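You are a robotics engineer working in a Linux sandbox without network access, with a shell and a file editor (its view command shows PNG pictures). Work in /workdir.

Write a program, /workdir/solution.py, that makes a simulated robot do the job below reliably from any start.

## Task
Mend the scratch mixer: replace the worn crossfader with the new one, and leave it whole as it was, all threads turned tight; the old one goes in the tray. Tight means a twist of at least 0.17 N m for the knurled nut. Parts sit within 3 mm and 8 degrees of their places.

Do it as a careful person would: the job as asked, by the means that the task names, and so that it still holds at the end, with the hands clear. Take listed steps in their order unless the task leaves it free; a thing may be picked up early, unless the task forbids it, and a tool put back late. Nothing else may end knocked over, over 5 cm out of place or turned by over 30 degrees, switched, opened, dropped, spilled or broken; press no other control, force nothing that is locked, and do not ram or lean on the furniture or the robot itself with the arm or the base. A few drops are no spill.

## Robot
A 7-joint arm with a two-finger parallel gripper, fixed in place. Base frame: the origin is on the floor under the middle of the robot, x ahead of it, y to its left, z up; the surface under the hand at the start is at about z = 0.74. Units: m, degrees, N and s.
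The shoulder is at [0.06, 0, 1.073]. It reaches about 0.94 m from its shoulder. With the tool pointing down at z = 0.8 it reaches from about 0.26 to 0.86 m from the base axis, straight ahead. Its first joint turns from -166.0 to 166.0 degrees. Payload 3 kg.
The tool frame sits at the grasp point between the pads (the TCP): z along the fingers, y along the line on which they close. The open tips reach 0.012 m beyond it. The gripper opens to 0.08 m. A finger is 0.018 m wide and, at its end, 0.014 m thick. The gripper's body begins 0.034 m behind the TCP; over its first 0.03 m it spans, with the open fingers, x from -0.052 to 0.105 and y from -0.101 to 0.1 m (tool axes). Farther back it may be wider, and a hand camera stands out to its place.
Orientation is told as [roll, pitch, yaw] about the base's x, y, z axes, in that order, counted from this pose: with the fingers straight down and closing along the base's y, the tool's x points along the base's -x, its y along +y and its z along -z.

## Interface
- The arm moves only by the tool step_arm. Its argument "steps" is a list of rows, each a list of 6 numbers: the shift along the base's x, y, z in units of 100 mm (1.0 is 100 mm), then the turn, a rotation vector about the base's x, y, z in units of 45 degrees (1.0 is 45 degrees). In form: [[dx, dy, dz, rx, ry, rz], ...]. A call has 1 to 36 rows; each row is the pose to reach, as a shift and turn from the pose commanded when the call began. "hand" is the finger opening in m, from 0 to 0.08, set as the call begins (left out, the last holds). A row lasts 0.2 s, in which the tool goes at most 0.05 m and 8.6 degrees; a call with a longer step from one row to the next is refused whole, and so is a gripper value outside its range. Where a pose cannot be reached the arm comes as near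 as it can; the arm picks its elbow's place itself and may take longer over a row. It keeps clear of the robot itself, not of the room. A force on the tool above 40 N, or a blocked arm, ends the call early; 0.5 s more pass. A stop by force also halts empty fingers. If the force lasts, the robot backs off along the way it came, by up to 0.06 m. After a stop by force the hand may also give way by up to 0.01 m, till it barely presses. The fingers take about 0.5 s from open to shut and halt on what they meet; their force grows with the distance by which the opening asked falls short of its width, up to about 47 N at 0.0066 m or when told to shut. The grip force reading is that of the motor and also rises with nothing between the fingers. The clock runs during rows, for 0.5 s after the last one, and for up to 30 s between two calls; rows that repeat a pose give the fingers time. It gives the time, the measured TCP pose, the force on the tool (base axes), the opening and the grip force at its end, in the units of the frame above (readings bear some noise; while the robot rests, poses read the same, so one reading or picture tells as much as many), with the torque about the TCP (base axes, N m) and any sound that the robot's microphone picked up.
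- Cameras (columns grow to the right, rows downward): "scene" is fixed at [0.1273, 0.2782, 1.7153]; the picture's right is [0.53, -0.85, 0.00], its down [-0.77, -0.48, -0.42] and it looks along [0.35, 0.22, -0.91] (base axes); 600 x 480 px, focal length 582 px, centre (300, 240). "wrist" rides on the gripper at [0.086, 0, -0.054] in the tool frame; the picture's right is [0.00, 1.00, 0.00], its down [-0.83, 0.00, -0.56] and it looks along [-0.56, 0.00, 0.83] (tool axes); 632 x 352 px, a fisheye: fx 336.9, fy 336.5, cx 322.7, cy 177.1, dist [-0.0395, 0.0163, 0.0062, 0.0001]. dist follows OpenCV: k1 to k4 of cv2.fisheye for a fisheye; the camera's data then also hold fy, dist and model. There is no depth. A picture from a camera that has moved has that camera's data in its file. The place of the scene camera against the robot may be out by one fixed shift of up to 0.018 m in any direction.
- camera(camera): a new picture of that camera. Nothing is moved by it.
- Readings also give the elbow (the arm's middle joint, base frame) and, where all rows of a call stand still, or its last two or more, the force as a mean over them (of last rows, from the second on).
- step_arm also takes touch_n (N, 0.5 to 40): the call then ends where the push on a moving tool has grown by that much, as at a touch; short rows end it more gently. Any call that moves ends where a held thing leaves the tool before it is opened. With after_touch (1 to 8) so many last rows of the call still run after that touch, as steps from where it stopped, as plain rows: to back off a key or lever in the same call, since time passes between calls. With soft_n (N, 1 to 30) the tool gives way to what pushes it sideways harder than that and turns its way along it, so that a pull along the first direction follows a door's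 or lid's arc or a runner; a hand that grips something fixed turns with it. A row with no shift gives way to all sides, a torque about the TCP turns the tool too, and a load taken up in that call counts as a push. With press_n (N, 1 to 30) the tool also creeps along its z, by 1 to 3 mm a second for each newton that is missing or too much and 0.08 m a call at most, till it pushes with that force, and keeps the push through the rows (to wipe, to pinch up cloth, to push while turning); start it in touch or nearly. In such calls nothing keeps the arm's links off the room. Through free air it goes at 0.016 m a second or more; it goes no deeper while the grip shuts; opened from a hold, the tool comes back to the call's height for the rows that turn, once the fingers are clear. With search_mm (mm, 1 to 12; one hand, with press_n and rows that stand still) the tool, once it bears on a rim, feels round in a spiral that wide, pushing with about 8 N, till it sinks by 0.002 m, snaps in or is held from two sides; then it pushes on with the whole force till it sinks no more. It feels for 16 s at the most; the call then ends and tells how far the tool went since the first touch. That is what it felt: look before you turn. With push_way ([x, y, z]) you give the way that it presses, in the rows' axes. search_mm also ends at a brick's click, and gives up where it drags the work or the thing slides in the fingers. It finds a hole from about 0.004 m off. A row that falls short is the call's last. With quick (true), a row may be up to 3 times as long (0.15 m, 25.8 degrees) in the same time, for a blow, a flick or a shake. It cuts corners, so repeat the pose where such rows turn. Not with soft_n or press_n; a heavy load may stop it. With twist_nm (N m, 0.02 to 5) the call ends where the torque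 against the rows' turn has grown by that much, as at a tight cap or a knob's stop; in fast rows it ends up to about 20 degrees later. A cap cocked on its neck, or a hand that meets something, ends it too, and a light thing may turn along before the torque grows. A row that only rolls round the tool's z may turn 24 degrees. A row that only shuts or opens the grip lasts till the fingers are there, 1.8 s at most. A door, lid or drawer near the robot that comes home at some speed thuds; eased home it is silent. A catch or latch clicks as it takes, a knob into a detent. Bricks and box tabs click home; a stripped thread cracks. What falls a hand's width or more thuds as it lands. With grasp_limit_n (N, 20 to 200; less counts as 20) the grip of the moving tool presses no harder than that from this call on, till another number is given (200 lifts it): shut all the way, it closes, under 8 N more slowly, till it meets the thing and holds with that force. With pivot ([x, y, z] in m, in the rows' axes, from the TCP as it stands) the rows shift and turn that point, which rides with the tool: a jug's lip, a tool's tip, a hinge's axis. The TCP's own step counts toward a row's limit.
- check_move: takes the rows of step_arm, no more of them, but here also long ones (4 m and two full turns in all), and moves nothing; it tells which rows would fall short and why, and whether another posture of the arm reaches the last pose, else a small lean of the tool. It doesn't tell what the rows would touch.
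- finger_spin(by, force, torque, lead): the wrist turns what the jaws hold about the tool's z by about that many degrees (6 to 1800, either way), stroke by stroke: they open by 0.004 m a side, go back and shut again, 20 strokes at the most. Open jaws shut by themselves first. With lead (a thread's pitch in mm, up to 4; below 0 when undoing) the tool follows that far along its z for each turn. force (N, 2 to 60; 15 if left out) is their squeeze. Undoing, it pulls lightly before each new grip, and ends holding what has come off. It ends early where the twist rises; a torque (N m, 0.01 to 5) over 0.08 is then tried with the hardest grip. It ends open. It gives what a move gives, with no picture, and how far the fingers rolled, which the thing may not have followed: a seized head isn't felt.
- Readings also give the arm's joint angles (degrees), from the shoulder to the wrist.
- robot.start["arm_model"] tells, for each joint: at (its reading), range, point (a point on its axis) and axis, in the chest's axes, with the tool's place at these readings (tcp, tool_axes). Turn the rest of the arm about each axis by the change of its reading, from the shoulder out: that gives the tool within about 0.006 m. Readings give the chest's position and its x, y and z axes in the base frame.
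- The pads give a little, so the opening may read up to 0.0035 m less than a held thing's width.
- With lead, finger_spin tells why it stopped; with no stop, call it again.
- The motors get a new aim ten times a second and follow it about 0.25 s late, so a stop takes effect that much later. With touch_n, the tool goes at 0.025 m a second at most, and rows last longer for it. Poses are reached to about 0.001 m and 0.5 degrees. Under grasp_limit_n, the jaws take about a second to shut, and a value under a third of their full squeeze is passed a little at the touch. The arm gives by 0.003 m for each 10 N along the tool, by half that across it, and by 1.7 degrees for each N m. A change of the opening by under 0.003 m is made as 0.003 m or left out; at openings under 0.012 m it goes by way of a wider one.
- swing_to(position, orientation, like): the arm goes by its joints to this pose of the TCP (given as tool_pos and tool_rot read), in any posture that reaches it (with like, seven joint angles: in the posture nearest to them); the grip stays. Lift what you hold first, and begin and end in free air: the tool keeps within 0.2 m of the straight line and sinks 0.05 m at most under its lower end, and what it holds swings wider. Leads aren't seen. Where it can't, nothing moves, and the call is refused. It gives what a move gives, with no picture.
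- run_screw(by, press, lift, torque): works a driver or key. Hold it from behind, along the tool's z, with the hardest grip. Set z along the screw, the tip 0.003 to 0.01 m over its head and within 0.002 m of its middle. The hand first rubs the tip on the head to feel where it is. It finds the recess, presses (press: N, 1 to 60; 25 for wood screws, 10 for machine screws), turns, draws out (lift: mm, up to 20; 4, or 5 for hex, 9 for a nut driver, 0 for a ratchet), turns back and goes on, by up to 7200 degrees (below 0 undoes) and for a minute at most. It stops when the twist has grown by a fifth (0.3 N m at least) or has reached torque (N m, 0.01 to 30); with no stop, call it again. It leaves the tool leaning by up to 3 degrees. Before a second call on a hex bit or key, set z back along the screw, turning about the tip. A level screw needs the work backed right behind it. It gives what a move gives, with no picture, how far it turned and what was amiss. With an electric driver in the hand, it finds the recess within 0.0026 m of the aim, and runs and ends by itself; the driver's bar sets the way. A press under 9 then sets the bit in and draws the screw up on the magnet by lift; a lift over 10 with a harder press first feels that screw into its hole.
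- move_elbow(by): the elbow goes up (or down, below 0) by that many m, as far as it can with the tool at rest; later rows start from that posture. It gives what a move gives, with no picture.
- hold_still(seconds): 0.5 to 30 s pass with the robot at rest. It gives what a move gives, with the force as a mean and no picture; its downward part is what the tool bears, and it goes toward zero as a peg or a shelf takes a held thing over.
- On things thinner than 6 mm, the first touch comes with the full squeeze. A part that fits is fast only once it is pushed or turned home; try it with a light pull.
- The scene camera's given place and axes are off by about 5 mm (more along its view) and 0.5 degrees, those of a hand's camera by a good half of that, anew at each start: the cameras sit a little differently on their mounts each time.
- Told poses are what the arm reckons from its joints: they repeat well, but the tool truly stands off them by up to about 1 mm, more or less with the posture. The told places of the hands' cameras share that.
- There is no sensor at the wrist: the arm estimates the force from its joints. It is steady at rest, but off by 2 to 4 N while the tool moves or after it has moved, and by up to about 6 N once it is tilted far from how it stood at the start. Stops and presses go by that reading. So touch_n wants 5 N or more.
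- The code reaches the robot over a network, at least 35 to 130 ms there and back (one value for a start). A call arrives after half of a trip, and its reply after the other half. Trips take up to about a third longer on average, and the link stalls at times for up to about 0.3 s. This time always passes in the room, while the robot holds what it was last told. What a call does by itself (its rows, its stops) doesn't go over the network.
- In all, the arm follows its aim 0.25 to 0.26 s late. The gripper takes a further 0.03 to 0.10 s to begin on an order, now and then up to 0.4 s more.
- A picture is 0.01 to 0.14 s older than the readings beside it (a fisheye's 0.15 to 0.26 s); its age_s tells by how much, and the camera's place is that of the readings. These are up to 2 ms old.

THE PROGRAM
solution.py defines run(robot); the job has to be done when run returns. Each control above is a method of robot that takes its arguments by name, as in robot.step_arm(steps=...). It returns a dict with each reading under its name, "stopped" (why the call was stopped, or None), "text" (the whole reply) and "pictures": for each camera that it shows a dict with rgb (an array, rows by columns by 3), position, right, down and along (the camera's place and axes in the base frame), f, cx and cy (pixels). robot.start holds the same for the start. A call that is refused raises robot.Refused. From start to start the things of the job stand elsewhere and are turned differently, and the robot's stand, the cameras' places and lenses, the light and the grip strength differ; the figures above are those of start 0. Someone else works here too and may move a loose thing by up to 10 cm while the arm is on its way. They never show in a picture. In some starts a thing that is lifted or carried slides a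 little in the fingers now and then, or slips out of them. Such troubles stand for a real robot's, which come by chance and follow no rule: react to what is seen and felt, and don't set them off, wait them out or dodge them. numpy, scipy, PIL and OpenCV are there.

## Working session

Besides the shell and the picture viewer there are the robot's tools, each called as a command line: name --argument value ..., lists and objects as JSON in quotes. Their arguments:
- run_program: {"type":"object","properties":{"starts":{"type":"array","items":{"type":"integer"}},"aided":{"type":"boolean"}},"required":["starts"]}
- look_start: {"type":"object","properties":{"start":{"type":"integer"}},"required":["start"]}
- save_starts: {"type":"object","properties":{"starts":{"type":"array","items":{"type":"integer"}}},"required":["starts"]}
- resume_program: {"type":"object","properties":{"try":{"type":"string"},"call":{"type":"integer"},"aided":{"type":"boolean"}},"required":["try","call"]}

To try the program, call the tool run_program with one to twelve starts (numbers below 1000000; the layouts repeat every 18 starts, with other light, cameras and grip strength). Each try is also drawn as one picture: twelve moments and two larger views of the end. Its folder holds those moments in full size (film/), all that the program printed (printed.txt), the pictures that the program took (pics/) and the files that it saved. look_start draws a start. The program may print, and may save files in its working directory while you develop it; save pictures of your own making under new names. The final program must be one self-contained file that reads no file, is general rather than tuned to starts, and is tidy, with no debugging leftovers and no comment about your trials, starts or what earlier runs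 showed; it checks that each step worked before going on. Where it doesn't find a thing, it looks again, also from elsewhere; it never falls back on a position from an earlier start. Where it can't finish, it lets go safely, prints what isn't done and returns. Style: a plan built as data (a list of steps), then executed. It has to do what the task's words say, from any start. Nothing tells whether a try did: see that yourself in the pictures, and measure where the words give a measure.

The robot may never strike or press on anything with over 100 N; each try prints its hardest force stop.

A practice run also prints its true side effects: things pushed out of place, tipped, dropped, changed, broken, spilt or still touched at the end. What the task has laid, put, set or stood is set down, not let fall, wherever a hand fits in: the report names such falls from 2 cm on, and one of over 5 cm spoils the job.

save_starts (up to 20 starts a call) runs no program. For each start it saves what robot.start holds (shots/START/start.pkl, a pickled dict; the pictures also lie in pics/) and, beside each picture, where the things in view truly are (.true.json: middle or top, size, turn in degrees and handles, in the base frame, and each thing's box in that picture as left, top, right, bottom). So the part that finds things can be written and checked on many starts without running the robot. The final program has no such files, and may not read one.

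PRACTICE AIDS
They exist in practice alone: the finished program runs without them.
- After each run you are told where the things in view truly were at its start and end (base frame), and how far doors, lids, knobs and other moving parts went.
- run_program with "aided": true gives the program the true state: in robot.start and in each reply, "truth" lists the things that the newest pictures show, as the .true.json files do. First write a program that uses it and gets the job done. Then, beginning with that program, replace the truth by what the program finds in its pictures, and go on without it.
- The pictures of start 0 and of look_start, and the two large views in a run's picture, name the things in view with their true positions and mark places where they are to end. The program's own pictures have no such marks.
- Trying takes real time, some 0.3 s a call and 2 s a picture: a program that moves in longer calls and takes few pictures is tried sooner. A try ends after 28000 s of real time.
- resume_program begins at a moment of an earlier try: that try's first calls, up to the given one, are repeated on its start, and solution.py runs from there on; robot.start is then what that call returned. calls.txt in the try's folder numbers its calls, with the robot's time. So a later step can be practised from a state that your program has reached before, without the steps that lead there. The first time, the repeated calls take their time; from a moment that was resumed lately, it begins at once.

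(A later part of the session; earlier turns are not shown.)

run_program --starts '[12,13,14,15,16,17]' --aided true

```text
start 12: the program ran to its end; ended at 655 s after 395 calls; force stops 0; side effects: none; picture: runs/023_start12/film.png
truly, at the start (base frame, m): scratch mixer middle [0.474, 0.456, 0.781], turned -76.0 degrees; fader cover middle [0.4, 0.438, 0.804], turned -76.0 degrees; fader cap middle [0.4, 0.438, 0.824], turned -76.0 degrees; new crossfader middle [0.393, 0.242, 0.751], turned -145.0 degrees; knurled nut middle [0.388, 0.488, 0.82], turned -76.0 degrees; knurled nut middle [0.412, 0.388, 0.82], turned -76.0 degrees; worn crossfader middle [0.4, 0.438, 0.805], turned -76.0 degrees; scrap tray top [0.502, 0.661, 0.744], turned -88.0 degrees; grille cap middle [0.53, 0.04, 0.75], turned -90.0 degrees; ear pad middle [0.625, 0.035, 0.749], turned -90.0 degrees; speaker driver middle [0.435, 0.04, 0.748], turned -90.0 degrees; ear cup middle [0.555, -0.091, 0.753], turned -90.0 degrees; felt ring middle [0.435, -0.04, 0.749], turned -90.0 degrees; spare part holder middle [0.485, 0.26, 0.747], turned -90.0 degrees; leaflet middle [0.824, -0.13, 0.873], turned -90.0 degrees; handle stem middle [0.476, -0.278, 0.757], turned -25.0 degrees
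truly, at the end (base frame, m): scratch mixer middle [0.472, 0.456, 0.781], turned -75.0 degrees; fader cover middle [0.398, 0.436, 0.804], turned -75.0 degrees; fader cap middle [0.44, 0.146, 0.749], turned -15.0 degrees; new crossfader middle [0.58, 0.224, 0.765], turned 169.0 degrees; knurled nut middle [0.381, 0.266, 0.748], turned -84.0 degrees; worn crossfader middle [0.398, 0.437, 0.805], turned -75.0 degrees; scrap tray top [0.502, 0.661, 0.744], turned -88.0 degrees; speaker driver middle [0.435, 0.04, 0.748], turned -90.0 degrees; felt ring middle [0.435, -0.04, 0.749], turned -90.0 degrees; grille cap middle [0.53, 0.04, 0.75], turned -90.0 degrees; ear cup middle [0.555, -0.091, 0.753], turned -90.0 degrees; spare part holder middle [0.485, 0.26, 0.747], turned -90.0 degrees; end cap middle [0.364, -0.28, 0.76], turned -90.0 degrees; foam grip middle [0.42, -0.28, 0.76], turned -177.0 degrees; ear pad middle [0.625, 0.035, 0.749], turned -90.0 degrees; handle parts holder middle [0.42, -0.28, 0.748], turned -90.0 degrees
truly, parts that move: scratch mixer channel two fader slides from 0 (shut) to 45 (open) mm: 36 at the start, 36 to 36 on the way, 36 at the end; scratch mixer channel one fader slides from 0 (shut) to 45 (open) mm: 36 at the start, 36 to 36 on the way, 36 at the end; scratch mixer channel two gain knob turns from -140 (shut) to 140 (open) degrees: 0 at the start, 0 to 0 on the way, -0 at the end; scratch mixer channel one gain knob turns from -140 (shut) to 140 (open) degrees: 0 at the start, 0 to 0 on the way, -0 at the end
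undo the left nut: the left nut slipped out of the fingers
undo the left nut: the left nut slipped out of the fingers
undo the left nut: the left nut slipped out of the fingers
undo the left nut: the left nut is not to be found
undo the left nut: the left nut is not to be found
undo the left nut: the arm did not get where it was sent
undo the left nut: the arm did not get where it was sent
undo the left nut: the arm did not get where it was sent
Not done: undo the left nut; lift off the cover; put the worn fader in the tray; plug in the new fader; put the cover back; do the left nut up tight; do the right nut up tight; push the cap on; take the hand away
t=655 calls=395 cpu=107

start 13: the program ran to its end; ended at 814 s after 482 calls; force stops 0; side effects: none; picture: runs/023_start13/film.png
truly, at the start (base frame, m): scratch mixer middle [0.676, 0.358, 0.781], turned -84.0 degrees; fader cover middle [0.6, 0.35, 0.804], turned -84.0 degrees; fader cap middle [0.6, 0.35, 0.824], turned -84.0 degrees; new crossfader middle [0.68, 0.113, 0.751], turned 26.0 degrees; knurled nut middle [0.595, 0.401, 0.82], turned -84.0 degrees; knurled nut middle [0.605, 0.3, 0.82], turned -84.0 degrees; worn crossfader middle [0.6, 0.35, 0.805], turned -84.0 degrees; scrap tray top [0.64, 0.564, 0.744], turned -86.0 degrees; scratch mixer channel one fader middle [0.701, 0.401, 0.801], slid to 0.036 (shut 0.0, open 0.045); scratch mixer channel two fader middle [0.709, 0.321, 0.801], slid to 0.036 (shut 0.0, open 0.045)
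truly, at the end (base frame, m): scratch mixer middle [0.675, 0.358, 0.781], turned -84.0 degrees; fader cover middle [0.636, 0.052, 0.749], turned -120.0 degrees; fader cap middle [0.535, 0.191, 0.749], turned -30.0 degrees; new crossfader middle [0.555, 0.112, 0.765], turned -170.0 degrees; knurled nut middle [0.636, 0.173, 0.748], turned -88.0 degrees; knurled nut middle [0.556, 0.113, 0.748], turned -83.0 degrees; worn crossfader middle [0.658, 0.535, 0.755], turned -135.0 degrees; scrap tray top [0.64, 0.564, 0.744], turned -86.0 degrees; speaker driver middle [0.585, -0.06, 0.748], turned -90.0 degrees; felt ring middle [0.585, -0.14, 0.749], turned -90.0 degrees; end cap middle [0.514, -0.38, 0.76], turned -90.0 degrees; grille cap middle [0.68, -0.06, 0.75], turned -90.0 degrees; foam grip middle [0.57, -0.38, 0.76], turned -177.0 degrees
truly, parts that move: scratch mixer channel one fader slides from 0 (shut) to 45 (open) mm: 36 at the start, 36 to 36 on the way, 36 at the end; scratch mixer channel two fader slides from 0 (shut) to 45 (open) mm: 36 at the start, 36 to 36 on the way, 36 at the end; scratch mixer channel two gain knob turns from -140 (shut) to 140 (open) degrees: 0 at the start, 0 to 0 on the way, -0 at the end; scratch mixer channel one gain knob turns from -140 (shut) to 140 (open) degrees: 0 at the start, 0 to 0 on the way, -0 at the end
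put the worn fader in the tray: the arm did not get where it was sent
put the worn fader in the tray: the arm did not get where it was sent
put the worn fader in the tray: the arm did not get where it was sent
put the worn fader in the tray: the arm did not get where it was sent
put the worn fader in the tray: the arm did not get where it was sent
put the worn fader in the tray: the arm did not get where it was sent
put the worn fader in the tray: the arm did not get where it was sent
put the worn fader in the tray: the arm did not get where it was sent
Not done: put the worn fader in the tray; plug in the new fader; put the cover back; do the left nut up tight; do the right nut up tight; push the cap on; take the hand away
t=814 calls=482 cpu=179

start 14: the program ran to its end; ended at 590 s after 415 calls; force stops 0; side effects: none; picture: runs/023_start14/film.png
truly, at the start (base frame, m): scratch mixer middle [0.631, 0.406, 0.781], turned -82.0 degrees; fader cover middle [0.556, 0.396, 0.804], turned -82.0 degrees; fader cap middle [0.556, 0.396, 0.824], turned -82.0 degrees; new crossfader middle [0.635, 0.124, 0.751], turned 91.0 degrees; knurled nut middle [0.549, 0.446, 0.82], turned -82.0 degrees; knurled nut middle [0.563, 0.345, 0.82], turned -82.0 degrees; worn crossfader middle [0.556, 0.396, 0.805], turned -82.0 degrees; scrap tray top [0.548, 0.631, 0.744], turned -94.0 degrees
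truly, at the end (base frame, m): scratch mixer middle [0.63, 0.406, 0.781], turned -82.0 degrees; fader cover middle [0.637, 0.191, 0.764], turned -140.0 degrees; fader cap middle [0.476, 0.263, 0.749], turned -60.0 degrees; new crossfader middle [0.555, 0.395, 0.805], turned -82.0 degrees; knurled nut middle [0.477, 0.181, 0.748], turned -86.0 degrees; worn crossfader middle [0.55, 0.615, 0.764], turned -135.0 degrees; scrap tray top [0.549, 0.632, 0.744], turned -94.0 degrees
truly, parts that move: scratch mixer channel two fader slides from 0 (shut) to 45 (open) mm: 36 at the start, 36 to 36 on the way, 36 at the end; scratch mixer channel one fader slides from 0 (shut) to 45 (open) mm: 36 at the start, 36 to 36 on the way, 36 at the end; scratch mixer channel two gain knob turns from -140 (shut) to 140 (open) degrees: 0 at the start, 0 to 0 on the way, -0 at the end; scratch mixer channel one gain knob turns from -140 (shut) to 140 (open) degrees: 0 at the start, 0 to 0 on the way, -0 at the end
lift off the cover: the cover slipped out of the fingers
put the cover back: the cover slipped out of the fingers
put the cover back: the cover is not to be found
put the cover back: the cover is not to be found
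put the cover back: the cover is not to be found
put the cover back: the cover is not to be found
put the cover back: the cover is not to be found
put the cover back: the cover is not to be found
put the cover back: the cover is not to be found
Not done: put the cover back; do the left nut up tight; do the right nut up tight; push the cap on; take the hand away
t=590 calls=415 cpu=51

start 15: the program ran to its end; ended at 687 s after 396 calls; force stops 0; side effects: none; picture: runs/023_start15/film.png
truly, at the start (base frame, m): scratch mixer middle [0.613, 0.358, 0.781], turned -102.0 degrees; fader cover middle [0.538, 0.374, 0.804], turned -102.0 degrees; fader cap middle [0.538, 0.374, 0.824], turned -102.0 degrees; new crossfader middle [0.619, 0.056, 0.751], turned -115.0 degrees; knurled nut middle [0.549, 0.424, 0.82], turned -102.0 degrees; knurled nut middle [0.527, 0.325, 0.82], turned -102.0 degrees; worn crossfader middle [0.538, 0.374, 0.805], turned -102.0 degrees; scrap tray top [0.671, 0.56, 0.744], turned -93.0 degrees
truly, at the end (base frame, m): scratch mixer middle [0.611, 0.359, 0.781], turned -103.0 degrees; fader cover middle [0.537, 0.376, 0.804], turned -102.0 degrees; fader cap middle [0.537, 0.376, 0.823], turned -103.0 degrees; new crossfader middle [0.537, 0.376, 0.805], turned -103.0 degrees; knurled nut middle [0.548, 0.425, 0.82], turned 172.0 degrees; knurled nut middle [0.526, 0.326, 0.82], turned -177.0 degrees; worn crossfader middle [0.673, 0.559, 0.755], turned 29.0 degrees; scrap tray top [0.671, 0.56, 0.744], turned -93.0 degrees; scratch mixer channel two fader middle [0.631, 0.313, 0.801], slid to 0.036 (shut 0.0, open 0.045)
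truly, parts that move: scratch mixer channel one fader slides from 0 (shut) to 45 (open) mm: 36 at the start, 36 to 36 on the way, 36 at the end; scratch mixer channel two fader slides from 0 (shut) to 45 (open) mm: 36 at the start, 36 to 36 on the way, 36 at the end; scratch mixer channel one gain knob turns from -140 (shut) to 140 (open) degrees: 0 at the start, 0 to 0 on the way, -0 at the end; scratch mixer channel two gain knob turns from -140 (shut) to 140 (open) degrees: 0 at the start, 0 to 0 on the way, -0 at the end
put the worn fader in the tray: the worn fader slipped out of the fingers
put the cover back: the cover slipped out of the fingers
Done: the new fader is in, the mixer is whole and the worn fader is in the tray.
t=687 calls=396 cpu=20

start 16: the program ran to its end; ended at 581 s after 328 calls; force stops 0; side effects: none; picture: runs/023_start16/film.png
truly, at the start (base frame, m): scratch mixer middle [0.531, 0.298, 0.781], turned -89.0 degrees; fader cover middle [0.455, 0.298, 0.804], turned -89.0 degrees; fader cap middle [0.455, 0.298, 0.824], turned -89.0 degrees; new crossfader middle [0.49, 0.023, 0.751], turned 180.0 degrees; knurled nut middle [0.455, 0.348, 0.82], turned -89.0 degrees; knurled nut middle [0.456, 0.247, 0.82], turned -89.0 degrees; worn crossfader middle [0.455, 0.298, 0.805], turned -89.0 degrees; scrap tray top [0.48, 0.522, 0.744], turned -90.0 degrees; spare part holder middle [0.585, 0.11, 0.747], turned -90.0 degrees; scratch mixer channel two gain knob middle [0.614, 0.235, 0.803], turned to 0.0 degrees (shut -140.0, open 140.0); scratch mixer channel two fader middle [0.561, 0.259, 0.801], slid to 0.036 (shut 0.0, open 0.045); speaker driver middle [0.535, -0.11, 0.748], turned -90.0 degrees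; grille cap middle [0.63, -0.11, 0.75], turned -90.0 degrees; scratch mixer channel one fader middle [0.56, 0.339, 0.801], slid to 0.036 (shut 0.0, open 0.045); felt ring middle [0.535, -0.19, 0.749], turned -90.0 degrees; ear pad middle [0.725, -0.115, 0.749], turned -90.0 degrees
truly, at the end (base frame, m): scratch mixer middle [0.529, 0.296, 0.781], turned -88.0 degrees; fader cover middle [0.453, 0.294, 0.804], turned -88.0 degrees; fader cap middle [0.685, 0.069, 0.749], turned -45.0 degrees; new crossfader middle [0.705, 0.126, 0.765], turned -170.0 degrees; knurled nut middle [0.485, 0.129, 0.748], turned -93.0 degrees; worn crossfader middle [0.453, 0.293, 0.805], turned -88.0 degrees; scrap tray top [0.48, 0.522, 0.744], turned -90.0 degrees; spare part holder middle [0.585, 0.11, 0.747], turned -90.0 degrees; scratch mixer channel two fader middle [0.56, 0.258, 0.801], slid to 0.036 (shut 0.0, open 0.045); scratch mixer channel two gain knob middle [0.613, 0.236, 0.803], turned to 0.0 degrees (shut -140.0, open 140.0); scratch mixer channel one fader middle [0.557, 0.338, 0.801], slid to 0.036 (shut 0.0, open 0.045); scratch mixer channel one gain knob middle [0.608, 0.364, 0.803], turned to 0.0 degrees (shut -140.0, open 140.0); grille cap middle [0.63, -0.11, 0.75], turned -90.0 degrees; felt ring middle [0.535, -0.19, 0.749], turned -90.0 degrees; ear pad middle [0.725, -0.115, 0.749], turned -90.0 degrees; tray middle [0.48, 0.522, 0.752], turned -90.0 degrees
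truly, parts that move: scratch mixer channel two gain knob turns from -140 (shut) to 140 (open) degrees: 0 at the start, 0 to 0 on the way, 0 at the end; scratch mixer channel two fader slides from 0 (shut) to 45 (open) mm: 36 at the start, 36 to 36 on the way, 36 at the end; scratch mixer channel one fader slides from 0 (shut) to 45 (open) mm: 36 at the start, 36 to 36 on the way, 36 at the end; scratch mixer channel one gain knob turns from -140 (shut) to 140 (open) degrees: 0 at the start, 0 to 0 on the way, 0 at the end
stand the new fader up: the new fader slipped out of the fingers
stand the new fader up: the new fader slipped out of the fingers
undo the left nut: the left nut slipped out of the fingers
undo the left nut: the left nut is still held fast
undo the left nut: the left nut is still held fast
undo the left nut: the left nut slipped out of the fingers
undo the left nut: the left nut is no longer where it was
undo the left nut: the left nut is no longer where it was
undo the left nut: the left nut is no longer where it was
undo the left nut: the left nut is no longer where it was
Not done: undo the left nut; lift off the cover; put the worn fader in the tray; plug in the new fader; put the cover back; do the left nut up tight; do the right nut up tight; push the cap on; take the hand away
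t=581 calls=328 cpu=20

start 17: the program ran to its end; ended at 683 s after 490 calls; force stops 1, the hardest at 44 N; side effects: none; picture: runs/023_start17/film.png
truly, at the start (base frame, m): scratch mixer middle [0.491, 0.415, 0.781], turned -101.0 degrees; fader cover middle [0.416, 0.429, 0.804], turned -101.0 degrees; fader cap middle [0.416, 0.429, 0.824], turned -101.0 degrees; new crossfader middle [0.602, 0.229, 0.751], turned 63.0 degrees; knurled nut middle [0.426, 0.479, 0.82], turned -101.0 degrees; knurled nut middle [0.407, 0.379, 0.82], turned -101.0 degrees; worn crossfader middle [0.416, 0.429, 0.805], turned -101.0 degrees; scrap tray top [0.483, 0.625, 0.744], turned -102.0 degrees
truly, at the end (base frame, m): scratch mixer middle [0.49, 0.414, 0.781], turned -100.0 degrees; fader cover middle [0.548, 0.076, 0.749], turned -135.0 degrees; fader cap middle [0.429, 0.197, 0.749], turned -30.0 degrees; new crossfader middle [0.446, 0.058, 0.751], turned 75.0 degrees; knurled nut middle [0.429, 0.257, 0.748], turned -135.0 degrees; knurled nut middle [0.409, 0.13, 0.748], turned -96.0 degrees; worn crossfader middle [0.475, 0.614, 0.759], turned -60.0 degrees; scrap tray top [0.483, 0.625, 0.744], turned -102.0 degrees; speaker driver middle [0.485, -0.01, 0.748], turned -90.0 degrees; grille cap middle [0.58, -0.01, 0.75], turned -90.0 degrees; felt ring middle [0.485, -0.09, 0.749], turned -90.0 degrees; spare part holder middle [0.535, 0.21, 0.747], turned -90.0 degrees; ear pad middle [0.675, -0.015, 0.749], turned -90.0 degrees; ear cup middle [0.605, -0.141, 0.753], turned -90.0 degrees; scratch mixer channel two gain knob middle [0.559, 0.337, 0.803], turned to 0.0 degrees (shut -140.0, open 140.0); scratch mixer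 channel two fader middle [0.512, 0.37, 0.801], slid to 0.036 (shut 0.0, open 0.045)
truly, parts that move: scratch mixer channel two fader slides from 0 (shut) to 45 (open) mm: 36 at the start, 36 to 36 on the way, 36 at the end; scratch mixer channel one fader slides from 0 (shut) to 45 (open) mm: 36 at the start, 36 to 36 on the way, 36 at the end; scratch mixer channel two gain knob turns from -140 (shut) to 140 (open) degrees: 0 at the start, 0 to 0 on the way, 0 at the end; scratch mixer channel one gain knob turns from -140 (shut) to 140 (open) degrees: 0 at the start, 0 to 0 on the way, 0 at the end
pull off the cap: the cap slipped out of the fingers
lift off the cover: the cover slipped out of the fingers
plug in the new fader: the new fader slipped out of the fingers
plug in the new fader: the new fader slipped out of the fingers
plug in the new fader: the fingers missed the new fader
plug in the new fader: the new fader slipped out of the fingers
plug in the new fader: the fingers met something on their way to the new fader
plug in the new fader: the fingers met something on their way to the new fader
plug in the new fader: the new fader slipped out of the fingers
plug in the new fader: the new fader does not stay upright
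Not done: plug in the new fader; put the cover back; do the left nut up tight; do the right nut up tight; push the cap on; take the hand away
t=683 calls=490 cpu=34
```

```bash
cd /workdir; ls; ls src dev old; wc -l src/*; cat build.sh; ls runs | tail -30
```

```text
build.sh
dev
old
pics
runs
shots
solution.py
src
start0
dev:
cal0.npy
cals.pkl
e1.py
e10.py
e11.py
e12.py
e13.py
e2.py
e3.py
e4.py
e5.py
e6.py
e7.py
e8.py
e9.py
exp_torque.py
hook.py
inject.py
lg.sh
lib.py
maptest.py
meas.py
show.py
sub.py
t.py
trims.pkl
vis.py

old:
src_017

src:
a_head.py
b_shapes.py
c_eye.py
d_bench.py
e_arm.py
f_parts.py
g_shop.py
h_hand.py
i_job.py
   96 src/a_head.py
  147 src/b_shapes.py
  309 src/c_eye.py
   99 src/d_bench.py
  145 src/e_arm.py
  102 src/f_parts.py
  247 src/g_shop.py
  150 src/h_hand.py
  208 src/i_job.py
 1503 total
#!/bin/bash
cd /workdir
if [ "$1" = final ]; then cat src/[a-z]_*.py > solution.py; else cat src/[a-z]_*.py dev/hook.py $1 > solution.py; fi
python3 -c "import ast;ast.parse(open('solution.py').read())" && wc -l solution.py
015_start1
015_start2
015_start4
016_start0
016_start1
016_start2
016_start4
017_start0
017_start1
017_start10
017_start11
017_start12
017_start2
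017_start3
017_start5
017_start6
017_start7
017_start8
017_start9
018_start5
019_start7
020_start5
021_start7
022_start7
023_start12
023_start13
023_start14
023_start15
023_start16
023_start17
```

```bash
cd /workdir; cat src/a_head.py src/b_shapes.py src/c_eye.py
```

```text
"""Replace the worn crossfader of a scratch mixer and put the mixer together again.

Things are found by fitting models of them to the pictures. The job is the list PLAN at the
end of the file; every step looks first, checks its own result and is tried again if need be.
Lengths are in metres and angles in degrees, except in the part drawings (millimetres).
A pose is a 4 x 4 matrix in the base frame.
"""
import copy
from collections import namedtuple

import cv2
import numpy as np
from scipy import ndimage
from scipy.spatial.transform import Rotation

TABLE_Z = 0.74
UP = np.array([0.0, 0.0, 1.0])


# ------------------------------------------------------------------ poses

def shift(x=0.0, y=0.0, z=0.0):
    pose = np.eye(4)
    pose[:3, 3] = x, y, z
    return pose


def turn(x=0.0, y=0.0, z=0.0):
    """The pose that turns by this rotation vector."""
    pose = np.eye(4)
    pose[:3, :3] = Rotation.from_rotvec([x, y, z], degrees=True).as_matrix()
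    return pose


def inverse(pose):
    return np.linalg.inv(pose)


def apply(pose, points):
    return np.asarray(points) @ pose[:3, :3].T + pose[:3, 3]


def place_of(pose):
    return pose[..., :3, 3].copy()


def turn_between(first, second):
    """The rotation vector, in base axes, that takes the first pose's axes to the second's."""
    return Rotation.from_matrix(second[:3, :3] @ first[:3, :3].T).as_rotvec(degrees=True)


def angle_between(first, second):
    return np.degrees(np.arccos(np.clip(np.dot(unit(first), unit(second)), -1, 1)))


def nudged(pose, change):
    """The pose shifted and turned about its own origin, both in base axes."""
    result = turn(*change[3:]) @ pose
    result[:3, 3] = pose[:3, 3] + change[:3]
    return result


def unit(vectors):
    vectors = np.asarray(vectors, float)
    return vectors / np.maximum(np.linalg.norm(vectors, axis=-1, keepdims=True), 1e-12)


def bearing(vector):
    return np.degrees(np.arctan2(vector[..., 1], vector[..., 0]))


def heading(angle):
    return np.array([np.cos(np.radians(angle)), np.sin(np.radians(angle)), 0.0])


def wrap(angle, period=360.0):
    return (angle + period / 2) % period - period / 2


def apart(first, second):
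    """The level distance between two places."""
    return np.linalg.norm(np.asarray(first)[..., :2] - np.asarray(second)[..., :2], axis=-1)


def raised(pose, by):
    return shift(z=by) @ pose


def at_least(pose, level):
    return raised(pose, max(0.0, level - pose[2, 3]))


def spun(pose, angle):
    """The pose turned about the upright through its own origin."""
    return nudged(pose, [0, 0, 0, 0, 0, angle])


# ------------------------------------------------------------------ part drawings

def circle(diameter, x=0.0, y=0.0, sides=16):
    angles = (np.arange(sides) + 0.5) * 2 * np.pi / sides
    radius = diameter / 2 / np.cos(np.pi / sides)
    return np.stack([x + radius * np.cos(angles), y + radius * np.sin(angles)], 1)


def rectangle(length, width, x=0.0, y=0.0, corner=0.0):
    signs = np.array([[1, 1], [-1, 1], [-1, -1], [1, -1]])
    corners = signs * [length / 2 - corner, width / 2 - corner] + [x, y]
    return np.repeat(corners, 3, 0) + circle(2 * corner, sides=12) if corner else corners


class Shape:
    """Convex solids with a colour each, and points along their edges."""

    SPACING = 3.0

    def __init__(self, **fields):
        self.__dict__.update(fields)

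    @classmethod
    def prism(cls, outline, low, high, colour, top=None, contrast=0, traced=True):
        """A solid between two outlines. Contrast marks print lighter (+1) or darker (-1)."""
        below = np.c_[outline, np.full(len(outline), low)]
        above = np.c_[outline if top is None else top, np.full(len(outline), high)]
        sides = unit(np.cross(np.roll(below, -1, 0) - below, above - below))
        edges = []
        for i, side in enumerate(sides):
            after = (i + 1) % len(sides)
            edges.append((above[i], above[after], side, UP))
            if not contrast:
                edges.append((below[i], below[after], side, -UP))
                edges.append((below[i], above[i], side, sides[i - 1]))
        rows = []
        for start, end, face, other in edges if traced else []:
            length = np.linalg.norm(end - start)
            count = int(np.ceil(length / max(cls.SPACING, length / 24))) if length > 1.0 else 0
            for part in (np.arange(count) + 0.5) / max(count, 1):
                point = (start + part * (end - start)) / 1000
                rows.append([point, (end - start) / length, face, other])
        rows = np.reshape(rows, (-1, 4, 3))
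        levels = np.r_[(sides * below).sum(1), high, -low] / 1000
        return cls(normals=np.vstack([sides, UP, -UP]), levels=levels,
                   counts=np.array([len(levels)]), colours=np.array([colour]),
                   corners=np.vstack([below, above]) / 1000, points=rows[:, 0],
                   directions=rows[:, 1:], contrasts=np.full(len(rows), contrast))

    @classmethod
    def marking(cls, outline, level, contrast):
        return cls.prism(outline, level - 0.05, level + 0.05, "any", contrast=contrast)

    @classmethod
    def join(cls, *shapes):
        return cls(**{name: np.concatenate([vars(shape)[name] for shape in shapes])
                      for name in vars(shapes[0])})

    def at(self, pose):
        normals = self.normals @ pose[:3, :3].T
        moved = dict(normals=normals, levels=self.levels + normals @ pose[:3, 3],
                     corners=apply(pose, self.corners), points=apply(pose, self.points),
                     directions=self.directions @ pose[:3, :3].T)
        return Shape(**{**vars(self), **moved})

    def cast(self, origin, rays):
        """How far each unit ray goes before it hits, and which solid it hits."""
        slope = (rays @ self.normals.T).astype(np.float32)
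        slope[slope == 0] = 1e-9
        reach = (self.levels - self.normals @ origin).astype(np.float32) / slope
        starts = np.cumsum(self.counts) - self.counts
        enter = np.maximum.reduceat(np.where(slope < 0, reach, -np.inf), starts, axis=1)
        leave = np.minimum.reduceat(np.where(slope > 0, reach, np.inf), starts, axis=1)
        hits = np.where((enter < leave) & (enter > 0), enter, np.inf)
        return hits.min(1), hits.argmin(1)

    def solids(self):
        """The corners of each solid: those of its lower outline, then those of its upper."""
        return np.split(self.corners, np.cumsum(2 * (self.counts - 2))[:-1])

    def middle(self):
        return (self.corners.min(0) + self.corners.max(0)) / 2

    def foot(self):
        return self.corners[:, 2].min()


def draw_mixer():
    """The origin is on the table, under the middle of the crossfader; y points to the back."""
    solids = [Shape.prism(rectangle(189.6, 219.8, y=76, corner=5), 4, 55, "black"),
              Shape.prism(rectangle(170, 200, y=76), 0, 4, "any", traced=False),
              Shape.marking(rectangle(176, 1.3, y=36), 55, +1)]
    for side in (-1, 1):
        solids += [Shape.prism(circle(4.8, 51 * side, sides=12), 55, 82.4, "any"),
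                   Shape.prism(rectangle(14, 8, 40 * side, 106), 55, 67, "any", traced=False),
                   Shape.prism(circle(14, 64 * side, 159, 8), 55, 71, "any", traced=False),
                   Shape.marking(circle(10.2, 22 * side), 55, +1),
                   Shape.marking(circle(6.1, 22 * side), 55.1, -1)]
    return Shape.join(*solids)


def draw_cover():
    solids = [Shape.prism(rectangle(126, 40), 0, 18, "red"),
              Shape.marking(rectangle(56, 4.9), 18, -1)]
    for side in (-1, 1):
        solids.append(Shape.marking(circle(6, 51 * side), 18, -1))
        solids += [Shape.marking(rectangle(1.1, 8, x, 12.5 * side), 18, +1)
                   for x in (-22.5, 0, 22.5)]
    return Shape.join(*solids)


def draw_nut():
    return Shape.join(Shape.prism(circle(14), 0, 5, "steel"),
                      Shape.prism(circle(24.1, sides=24), 5, 15, "steel"),
                      Shape.marking(circle(5.5), 15, -1))


def draw_cap():
    skirt = rectangle(15, 23.8, corner=1)
    return Shape.join(Shape.prism(skirt, 0, 10, "grey"),
                      Shape.prism(skirt, 10, 17, "grey", top=rectangle(10, 23.8, corner=1)),
                      Shape.marking(rectangle(1.2, 21.6), 17, -1))


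def draw_fader(case, board):
    """The origin is under the middle of the circuit board, between the pins."""
    return Shape.join(Shape.prism(rectangle(73.8, 21.8), 0, 2.4, board),
                      Shape.prism(rectangle(73.8, 22), 2.4, 14, case),
                      Shape.prism(rectangle(8, 3), 14, 30, "steel"),
                      Shape.marking(rectangle(56, 3.8), 14, -1),
                      *[Shape.prism(circle(3.6, x, sides=12), -9.8, 0, "gold") for x in (-22, 22)])


def draw_tray():
    return Shape.prism(rectangle(124, 94, corner=8), 0, 25, "yellow",
                       top=rectangle(130, 100, corner=8))


def draw_fingers(gap):
    """Both fingers in the tool frame, drawn a little large."""
    tip = rectangle(20, 18, y=500 * gap + 8.5)
    root = rectangle(30, 30, y=500 * gap + 33)
    finger = Shape.join(Shape.prism(tip, -16, 12, "any", traced=False),
                        Shape.prism(root, -40, -6, "any", top=tip, traced=False))
    return Shape.join(finger, finger.at(turn(z=180)))


# ------------------------------------------------------------------ seeing

# Log colours are told as lightness, greenness and warmth, counted from those of the table.
TONES = np.array([[1 / 3, 1 / 3, 1 / 3], [-0.5, 1.0, -0.5], [1.0, 0.0, -1.0]], np.float32)
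SOFTNESS = np.array([0.3, 0.04, 0.1], np.float32)
EDGE_WEIGHTS = np.array([1.0, 2.5, 0.8], np.float32)
COLOURS = {
    "table": ((-9.0, -0.055, -0.25), (9.0, 0.075, 0.28)),
    "grey": ((-1.0, -0.22, -0.25), (9.0, -0.05, 0.3)),
    "black": ((-9.0, -0.24, -0.45), (-0.3, -0.04, 0.25)),
    "red": ((-9.0, -1.2, 0.3), (9.0, -0.27, 1.6)),
    "rust": ((-9.0, -0.25, 0.15), (0.2, 0.0, 0.85)),
    "board": ((-9.0, 0.07, -0.9), (9.0, 1.0, 0.3)),
    "gold": ((-9.0, -0.05, 0.35), (9.0, 1.0, 2.5)),
    "yellow": ((-9.0, 0.02, 0.75), (9.0, 0.9, 2.5)),
}
UNSEEN = 0.4


class View:
    """One picture with its camera. The screen is whatever stands in front: fingers, a load."""

    def __init__(self, picture, trim=np.eye(4), screen=None):
        self.told = np.eye(4)
        self.told[:3] = np.column_stack(
            [picture[key] for key in ("right", "down", "along", "position")])
        self.set_trim(trim)
        self.focal = np.array([picture["f"], picture.get("fy", picture["f"])])
        self.centre = np.array([picture["cx"], picture["cy"]])
        self.bend = picture["dist"] if picture.get("model") == "fisheye" else None
        self.screen = screen
        self.rgb = np.asarray(picture["rgb"], np.float32) + 2
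        self.size = np.array(self.rgb.shape[1::-1])
        tones = np.log(cv2.GaussianBlur(self.rgb, (0, 0), 1.2)) @ TONES.T
        some = tones[::4, ::4].reshape(-1, 3)
        greenish = some[(abs(some[:, 1] - 0.16) < 0.08) & (abs(some[:, 2] - 0.15) < 0.35)]
        table = np.median(greenish, 0) if len(greenish) > 200 else [4.3, 0.14, 0.15]
        self.tones = tones - np.float32(table)
        self.matches = {}

    def set_trim(self, trim):
        self.pose = self.told @ trim
        self.eye = place_of(self.pose)

    def behind(self, shape):
        """The same picture, with one more thing in the way."""
        view = copy.copy(self)
        view.screen, view.matches = Shape.join(self.screen, shape), {}
        return view

    def bent(self, angle):
        square = angle * angle
        k1, k2, k3, k4 = self.bend
        return 1 + square * (k1 + square * (k2 + square * (k3 + square * k4)))

    def project(self, points):
        local = (np.asarray(points) - self.eye) @ self.pose[:3, :3]
        if self.bend is None:
            return local[..., :2] / np.maximum(local[..., 2:], 1e-6) * self.focal + self.centre
        radius = np.maximum(np.hypot(local[..., :1], local[..., 1:2]), 1e-12)
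        angle = np.arctan2(radius, local[..., 2:])
        return local[..., :2] * angle * self.bent(angle) / radius * self.focal + self.centre

    def rays(self, pixels):
        flat = (np.asarray(pixels) - self.centre) / self.focal
        depth = np.ones_like(flat[..., :1])
        if self.bend is not None:
            angle = radius = np.maximum(np.hypot(flat[..., :1], flat[..., 1:]), 1e-12)
            for _ in range(4):
                angle = radius / self.bent(angle)
            flat, depth = flat / radius * np.sin(angle), np.cos(angle)
        return unit(np.concatenate([flat, depth], -1)) @ self.pose[:3, :3].T

    def on_level(self, pixels, level):
        rays = self.rays(pixels)
        return self.eye + rays * (level - self.eye[2]) / np.minimum(rays[..., 2:], -1e-3)

    def inside(self, pixels, margin=2):
        return ((pixels >= margin) & (pixels <= self.size - 1 - margin)).all(-1)

    def outline(self, shape):
        """The pixels that a shape covers."""
        mask = np.zeros(self.size[::-1], np.uint8)
        for corners in shape.solids():
            between = [corners + part * (np.roll(corners, step, 0) - corners)
                       for part in (0, 0.25, 0.5, 0.75) for step in (1, len(corners) // 2)]
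            pixels = np.clip(self.project(np.vstack(between)), -2000, 2000)
            cv2.fillConvexPoly(mask, cv2.convexHull(np.int32(pixels.round())), 1)
        return mask > 0

    def hidden(self):
        if "hidden" not in self.matches:
            clear = np.zeros(self.size[::-1], bool)
            self.matches["hidden"] = clear if self.screen is None else self.outline(self.screen)
        return self.matches["hidden"]

    def match(self, colour):
        """For each pixel, from 0 to 1, how well it has this colour."""
        if colour not in self.matches:
            low, high = np.float32(COLOURS[colour])
            depth = np.minimum(self.tones - low, high - self.tones) / SOFTNESS
            agreement = np.clip(depth + 0.5, 0, 1)
            self.matches[colour] = agreement[..., 0] * agreement[..., 1] * agreement[..., 2]
            self.matches[colour][self.hidden()] = UNSEEN
        return self.matches[colour]

    def sample(self, image, pixels, outside=UNSEEN):
        """The image's values at a two-dimensional array of pixels."""
        return cv2.remap(image, np.float32(pixels), None, cv2.INTER_LINEAR,
                         borderMode=cv2.BORDER_CONSTANT, borderValue=outside)


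def pixel_grid(corner, counts, stride):
    columns, rows = np.meshgrid(np.arange(counts[0]), np.arange(counts[1]))
    return corner + stride * np.stack([columns, rows], -1)


def colour_search(view, shape, pose, ground, reach):
    """Slide a shape by up to reach to where the colours fit best; gives the score and pose."""
    placed = shape.at(pose)
    middle = placed.middle()
    pixels = view.project(placed.corners)
    low, high = pixels.min(0), pixels.max(0)
    stride = max(1.0, np.sqrt(np.prod(high - low)) / 26)
    corner, counts = low - 3 * stride, np.int32((high - low) / stride) + 8
    rays = view.rays(pixel_grid(corner, counts, stride)).reshape(-1, 3)
    distance, solid = placed.cast(view.eye, rays)
    covered = np.isfinite(distance).reshape(counts[::-1])
    # Steel looks grey only where it faces up; its sides mirror what is around.
    tops = np.array([corners[:, 2].max() for corners in placed.solids()])[solid]
    on_top = view.eye[2] + np.minimum(distance, 9) * rays[:, 2] > tops - 0.002
    colours = placed.colours[solid]
    colours = np.where(colours == "steel", np.where(on_top, "grey", "any"), colours)
    colours = np.where(covered, colours.reshape(covered.shape), "any")
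    around = ndimage.binary_dilation(covered, iterations=3) & ~covered
    slack = int(reach * view.focal[0] / np.linalg.norm(middle - view.eye) / stride)
    window = pixel_grid(corner - slack * stride, counts + 2 * slack, stride)

    def agreement(colour, mask):
        seen = view.sample(view.match(colour), window)
        return cv2.matchTemplate(seen, np.float32(mask), cv2.TM_CCORR) / mask.sum()

    masks = {colour: colours == colour for colour in set(colours.flat) - {"any"}}
    if not masks:
        return 0.0, pose
    weights = {colour: np.sqrt(mask.sum()) for colour, mask in masks.items()}
    within = sum(weights[colour] * agreement(colour, mask) for colour, mask in masks.items())
    scores = within / sum(weights.values()) * (0.2 + 0.8 * agreement(ground, around))
    row, column = np.unravel_index(scores.argmax(), scores.shape)
    pixel = view.project(middle) + stride * (np.array([column, row]) - slack)
    return max(float(scores.max()), 0.0), shift(*(view.on_level(pixel, middle[2]) - middle)) @ pose


def likely_places(view, colour, ground, size, level, near, reach, count):
    """Places around near where a patch of this colour and size lies on the ground colour."""
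    cell = size / 8
    steps = np.arange(-reach - size, reach + size, cell)
    points = np.stack(np.broadcast_arrays(near[0] + steps[:, None], near[1] + steps, level), -1)
    pixels = view.project(points)
    patch = ndimage.gaussian_filter(view.sample(view.match(colour), pixels, 0.0), 1.5)
    plain = view.sample(view.match(ground), pixels)
    wide, narrow = ndimage.uniform_filter(plain, 17), ndimage.uniform_filter(plain, 11)
    scores = patch * np.maximum(17 ** 2 * wide - 11 ** 2 * narrow, 0) / (17 ** 2 - 11 ** 2)
    scores[np.hypot(steps[:, None], steps) > reach] = 0
    scores[view.sample(np.float32(view.hidden()), pixels, 1.0) > 0] = 0
    peaks = (scores == ndimage.maximum_filter(scores, 7)) & (scores > 0.06)
    return points[peaks][np.argsort(-scores[peaks])[:count]]


def edge_profiles(view, placed, width):
    """The visible edge points, their normals in the picture, and the edge strength across."""
    offsets = placed.points - view.eye
    rays, distance = unit(offsets), np.linalg.norm(offsets, axis=1)
    tangents, faces, others = placed.directions.transpose(1, 0, 2)
    front, other_front = (rays * faces).sum(1) < 0, (rays * others).sum(1) < 0
    rounded = (faces * others).sum(1) > 0.85
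    pixels = view.project(placed.points)
    along = view.project(placed.points + 0.001 * tangents) - pixels
    chosen = np.flatnonzero(np.where(rounded, front != other_front, front | other_front)
                            & view.inside(pixels, 5)
                            & (np.linalg.norm(np.cross(rays, tangents), axis=1) > 0.25))
    blockers = placed if view.screen is None else Shape.join(placed, view.screen)
    chosen = chosen[blockers.cast(view.eye, rays[chosen])[0] > distance[chosen] - 0.0005]
    pixels, along = pixels[chosen], unit(along[chosen])
    normals = along[:, ::-1] * [1, -1]
    outward = view.project(placed.points[chosen] + 0.001 * faces[chosen]) - pixels
    normals *= np.where((normals * outward).sum(1, keepdims=True) < 0, -1, 1)
    steps = np.arange(-width - 1, width + 1.01, 0.5)
    if not len(chosen):
        return chosen, normals, steps[2:-2], np.zeros((0, len(steps) - 4))
    grid = pixels[:, None] + steps[:, None] * normals[:, None]
    strips = sum(cv2.remap(view.rgb, np.float32(grid + side * along[:, None]), None,
                           cv2.INTER_CUBIC, borderMode=cv2.BORDER_REPLICATE)
                 for side in (-2, -1, 0, 1, 2)) / 5
    slopes = (strips[:, 4:] + strips[:, 3:-1] - strips[:, 1:-3] - strips[:, :-4]) / 2
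    slopes = slopes / (strips.mean(1, keepdims=True) + 15) @ TONES.T * EDGE_WEIGHTS
    contrasts = placed.contrasts[chosen, None]
    strength = np.where(contrasts == 0, np.linalg.norm(slopes, axis=2),
                        np.maximum(-contrasts * slopes[..., 0], 0))
    return chosen, normals, steps[2:-2], strength


def edge_peaks(steps, strength):
    """Where each profile has an edge, and how much each edge counts (0 to 1)."""
    before, here, after = strength[:, :-2], strength[:, 1:-1], strength[:, 2:]
    is_peak = (here >= before) & (here > after)
    places = steps[1:-1] + 0.25 * (before - after) / np.minimum(before - 2 * here + after, -1e-9)
    floor = np.maximum(0.07, 2.0 * np.percentile(strength, 25, axis=1, keepdims=True))
    return np.where(is_peak, places, 0), is_peak * here ** 3 / (here ** 3 + floor ** 3)


def edge_fit(views, shape, pose, freedom, spreads=(6, 4, 2, 1, 0.7), axes=np.eye(3), trim=None):
    """Pull a shape onto the edges in the views, and with them the camera's trim if given.

    Freedom tells how far the pose may be off along and about the axes. Gives the
    pose, the share of the visible edges that the pictures bear out, and the trim.
    """
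    leeway = np.r_[freedom, [0.003] * 3 + [0.25] * 3 if trim is not None else np.zeros(6)]
    free = np.flatnonzero(leeway)
    state, support = np.zeros(12), 0.0

    def unpack(values):
        moved = nudged(pose, np.r_[axes @ values[:3], axes @ values[3:6]])
        return moved, None if trim is None else nudged(trim, values[6:])

    def seen_at(view, points, values):
        moved, trimmed = unpack(values)
        if trim is not None:
            view.set_trim(trimmed)
        return view.project(apply(moved, points))

    for spread in spreads:
        slopes, places, weights = [], [], []
        for view in views:
            seen_at(view, shape.points[:1], state)
            placed = shape.at(unpack(state)[0])
            chosen, normals, steps, strength = edge_profiles(view, placed, 4 + 2 * int(spread))
            trials = [seen_at(view, shape.points[chosen], state + 0.01 * leeway * np.eye(12)[i])
                      for i in free]
            base = seen_at(view, shape.points[chosen], state)
            slopes.append(100 * ((np.array(trials) - base) * normals).sum(2).T)
            peak_places, peak_weights = edge_peaks(steps, strength)
            places.append(peak_places)
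            weights.append(peak_weights)
        slopes, places, weights = np.vstack(slopes), np.vstack(places), np.vstack(weights)
        if len(slopes) < 12:
            return pose, 0.0, trim
        step = np.zeros(len(free))
        for _ in range(8):
            pull = weights * np.exp(-0.5 * ((places - (slopes @ step)[:, None]) / spread) ** 2)
            pull /= (pull.sum(1, keepdims=True) + 0.15) * (2 * spread) ** 2
            step = np.linalg.solve(slopes.T * pull.sum(1) @ slopes + np.eye(len(free)),
                                   slopes.T @ (pull * places).sum(1) - state[free] / leeway[free])
        state[free] += step * leeway[free]
        misses = places - (slopes @ step)[:, None]
        support = float((weights * np.exp(-0.5 * (misses / 1.2) ** 2)).max(1).mean())
    fitted, trimmed = unpack(state)
    return fitted, support, trimmed


FLAT = (0.01, 0.01, 0, 0, 0, 5)


def score_of(found):
    return found[0]


def support_of(fit):
    return fit[1]


def recognise(view, shape, guesses, ground, reach):
    """The best pose within reach of the guesses, with a score from 0 to 1."""
    guesses = [pose for pose in guesses
               if view.inside(view.project(apply(pose, shape.middle())), -20)]
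    rough = sorted((colour_search(view, shape, pose, ground, reach) for pose in guesses),
                   key=score_of, reverse=True)
    best = (0.0, None)
    for score, pose in rough[:4]:
        if score > max(0.15, 0.7 * rough[0][0]):
            pose = max((colour_search(view, shape, spun(pose, angle), ground, reach / 4)
                        for angle in (0, -4, 4, -8, 8)), key=score_of)[1]
            pose, support, _ = edge_fit([view], shape, pose, FLAT)
            score = support * colour_search(view, shape, pose, ground, 0)[0] ** 0.5
            best = max(best, (score, pose), key=score_of)
    return best


def resting_poses(shape, rests, place, level):
    """Poses of a shape over a place; a rest is a tilt and the turns in which it looks unlike."""
    poses = []
    for tilt, yaws, *_ in rests:
        for yaw in yaws:
            placed = shape.at(turn(z=yaw) @ tilt)
            x, y = np.asarray(place)[:2] - placed.middle()[:2]
            poses.append(shift(x, y, level - placed.foot()) @ turn(z=yaw) @ tilt)
    return poses


def hunt(view, shape, rests, colour, ground, level, near, reach, count=4):
    """Look for a thing that rests in any way within reach of near; gives (score, pose) pairs."""
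    extent = np.sort(np.ptp(shape.corners, axis=0))
    size = (extent[2] + extent[1]) / 2
    places = likely_places(view, colour, ground, size, level + extent[0] / 2, near, reach, count)
    found = [recognise(view, shape, resting_poses(shape, rests, place, level), ground, size / 2)
             for place in places]
    return [(score, pose) for score, pose in found if pose is not None]
```

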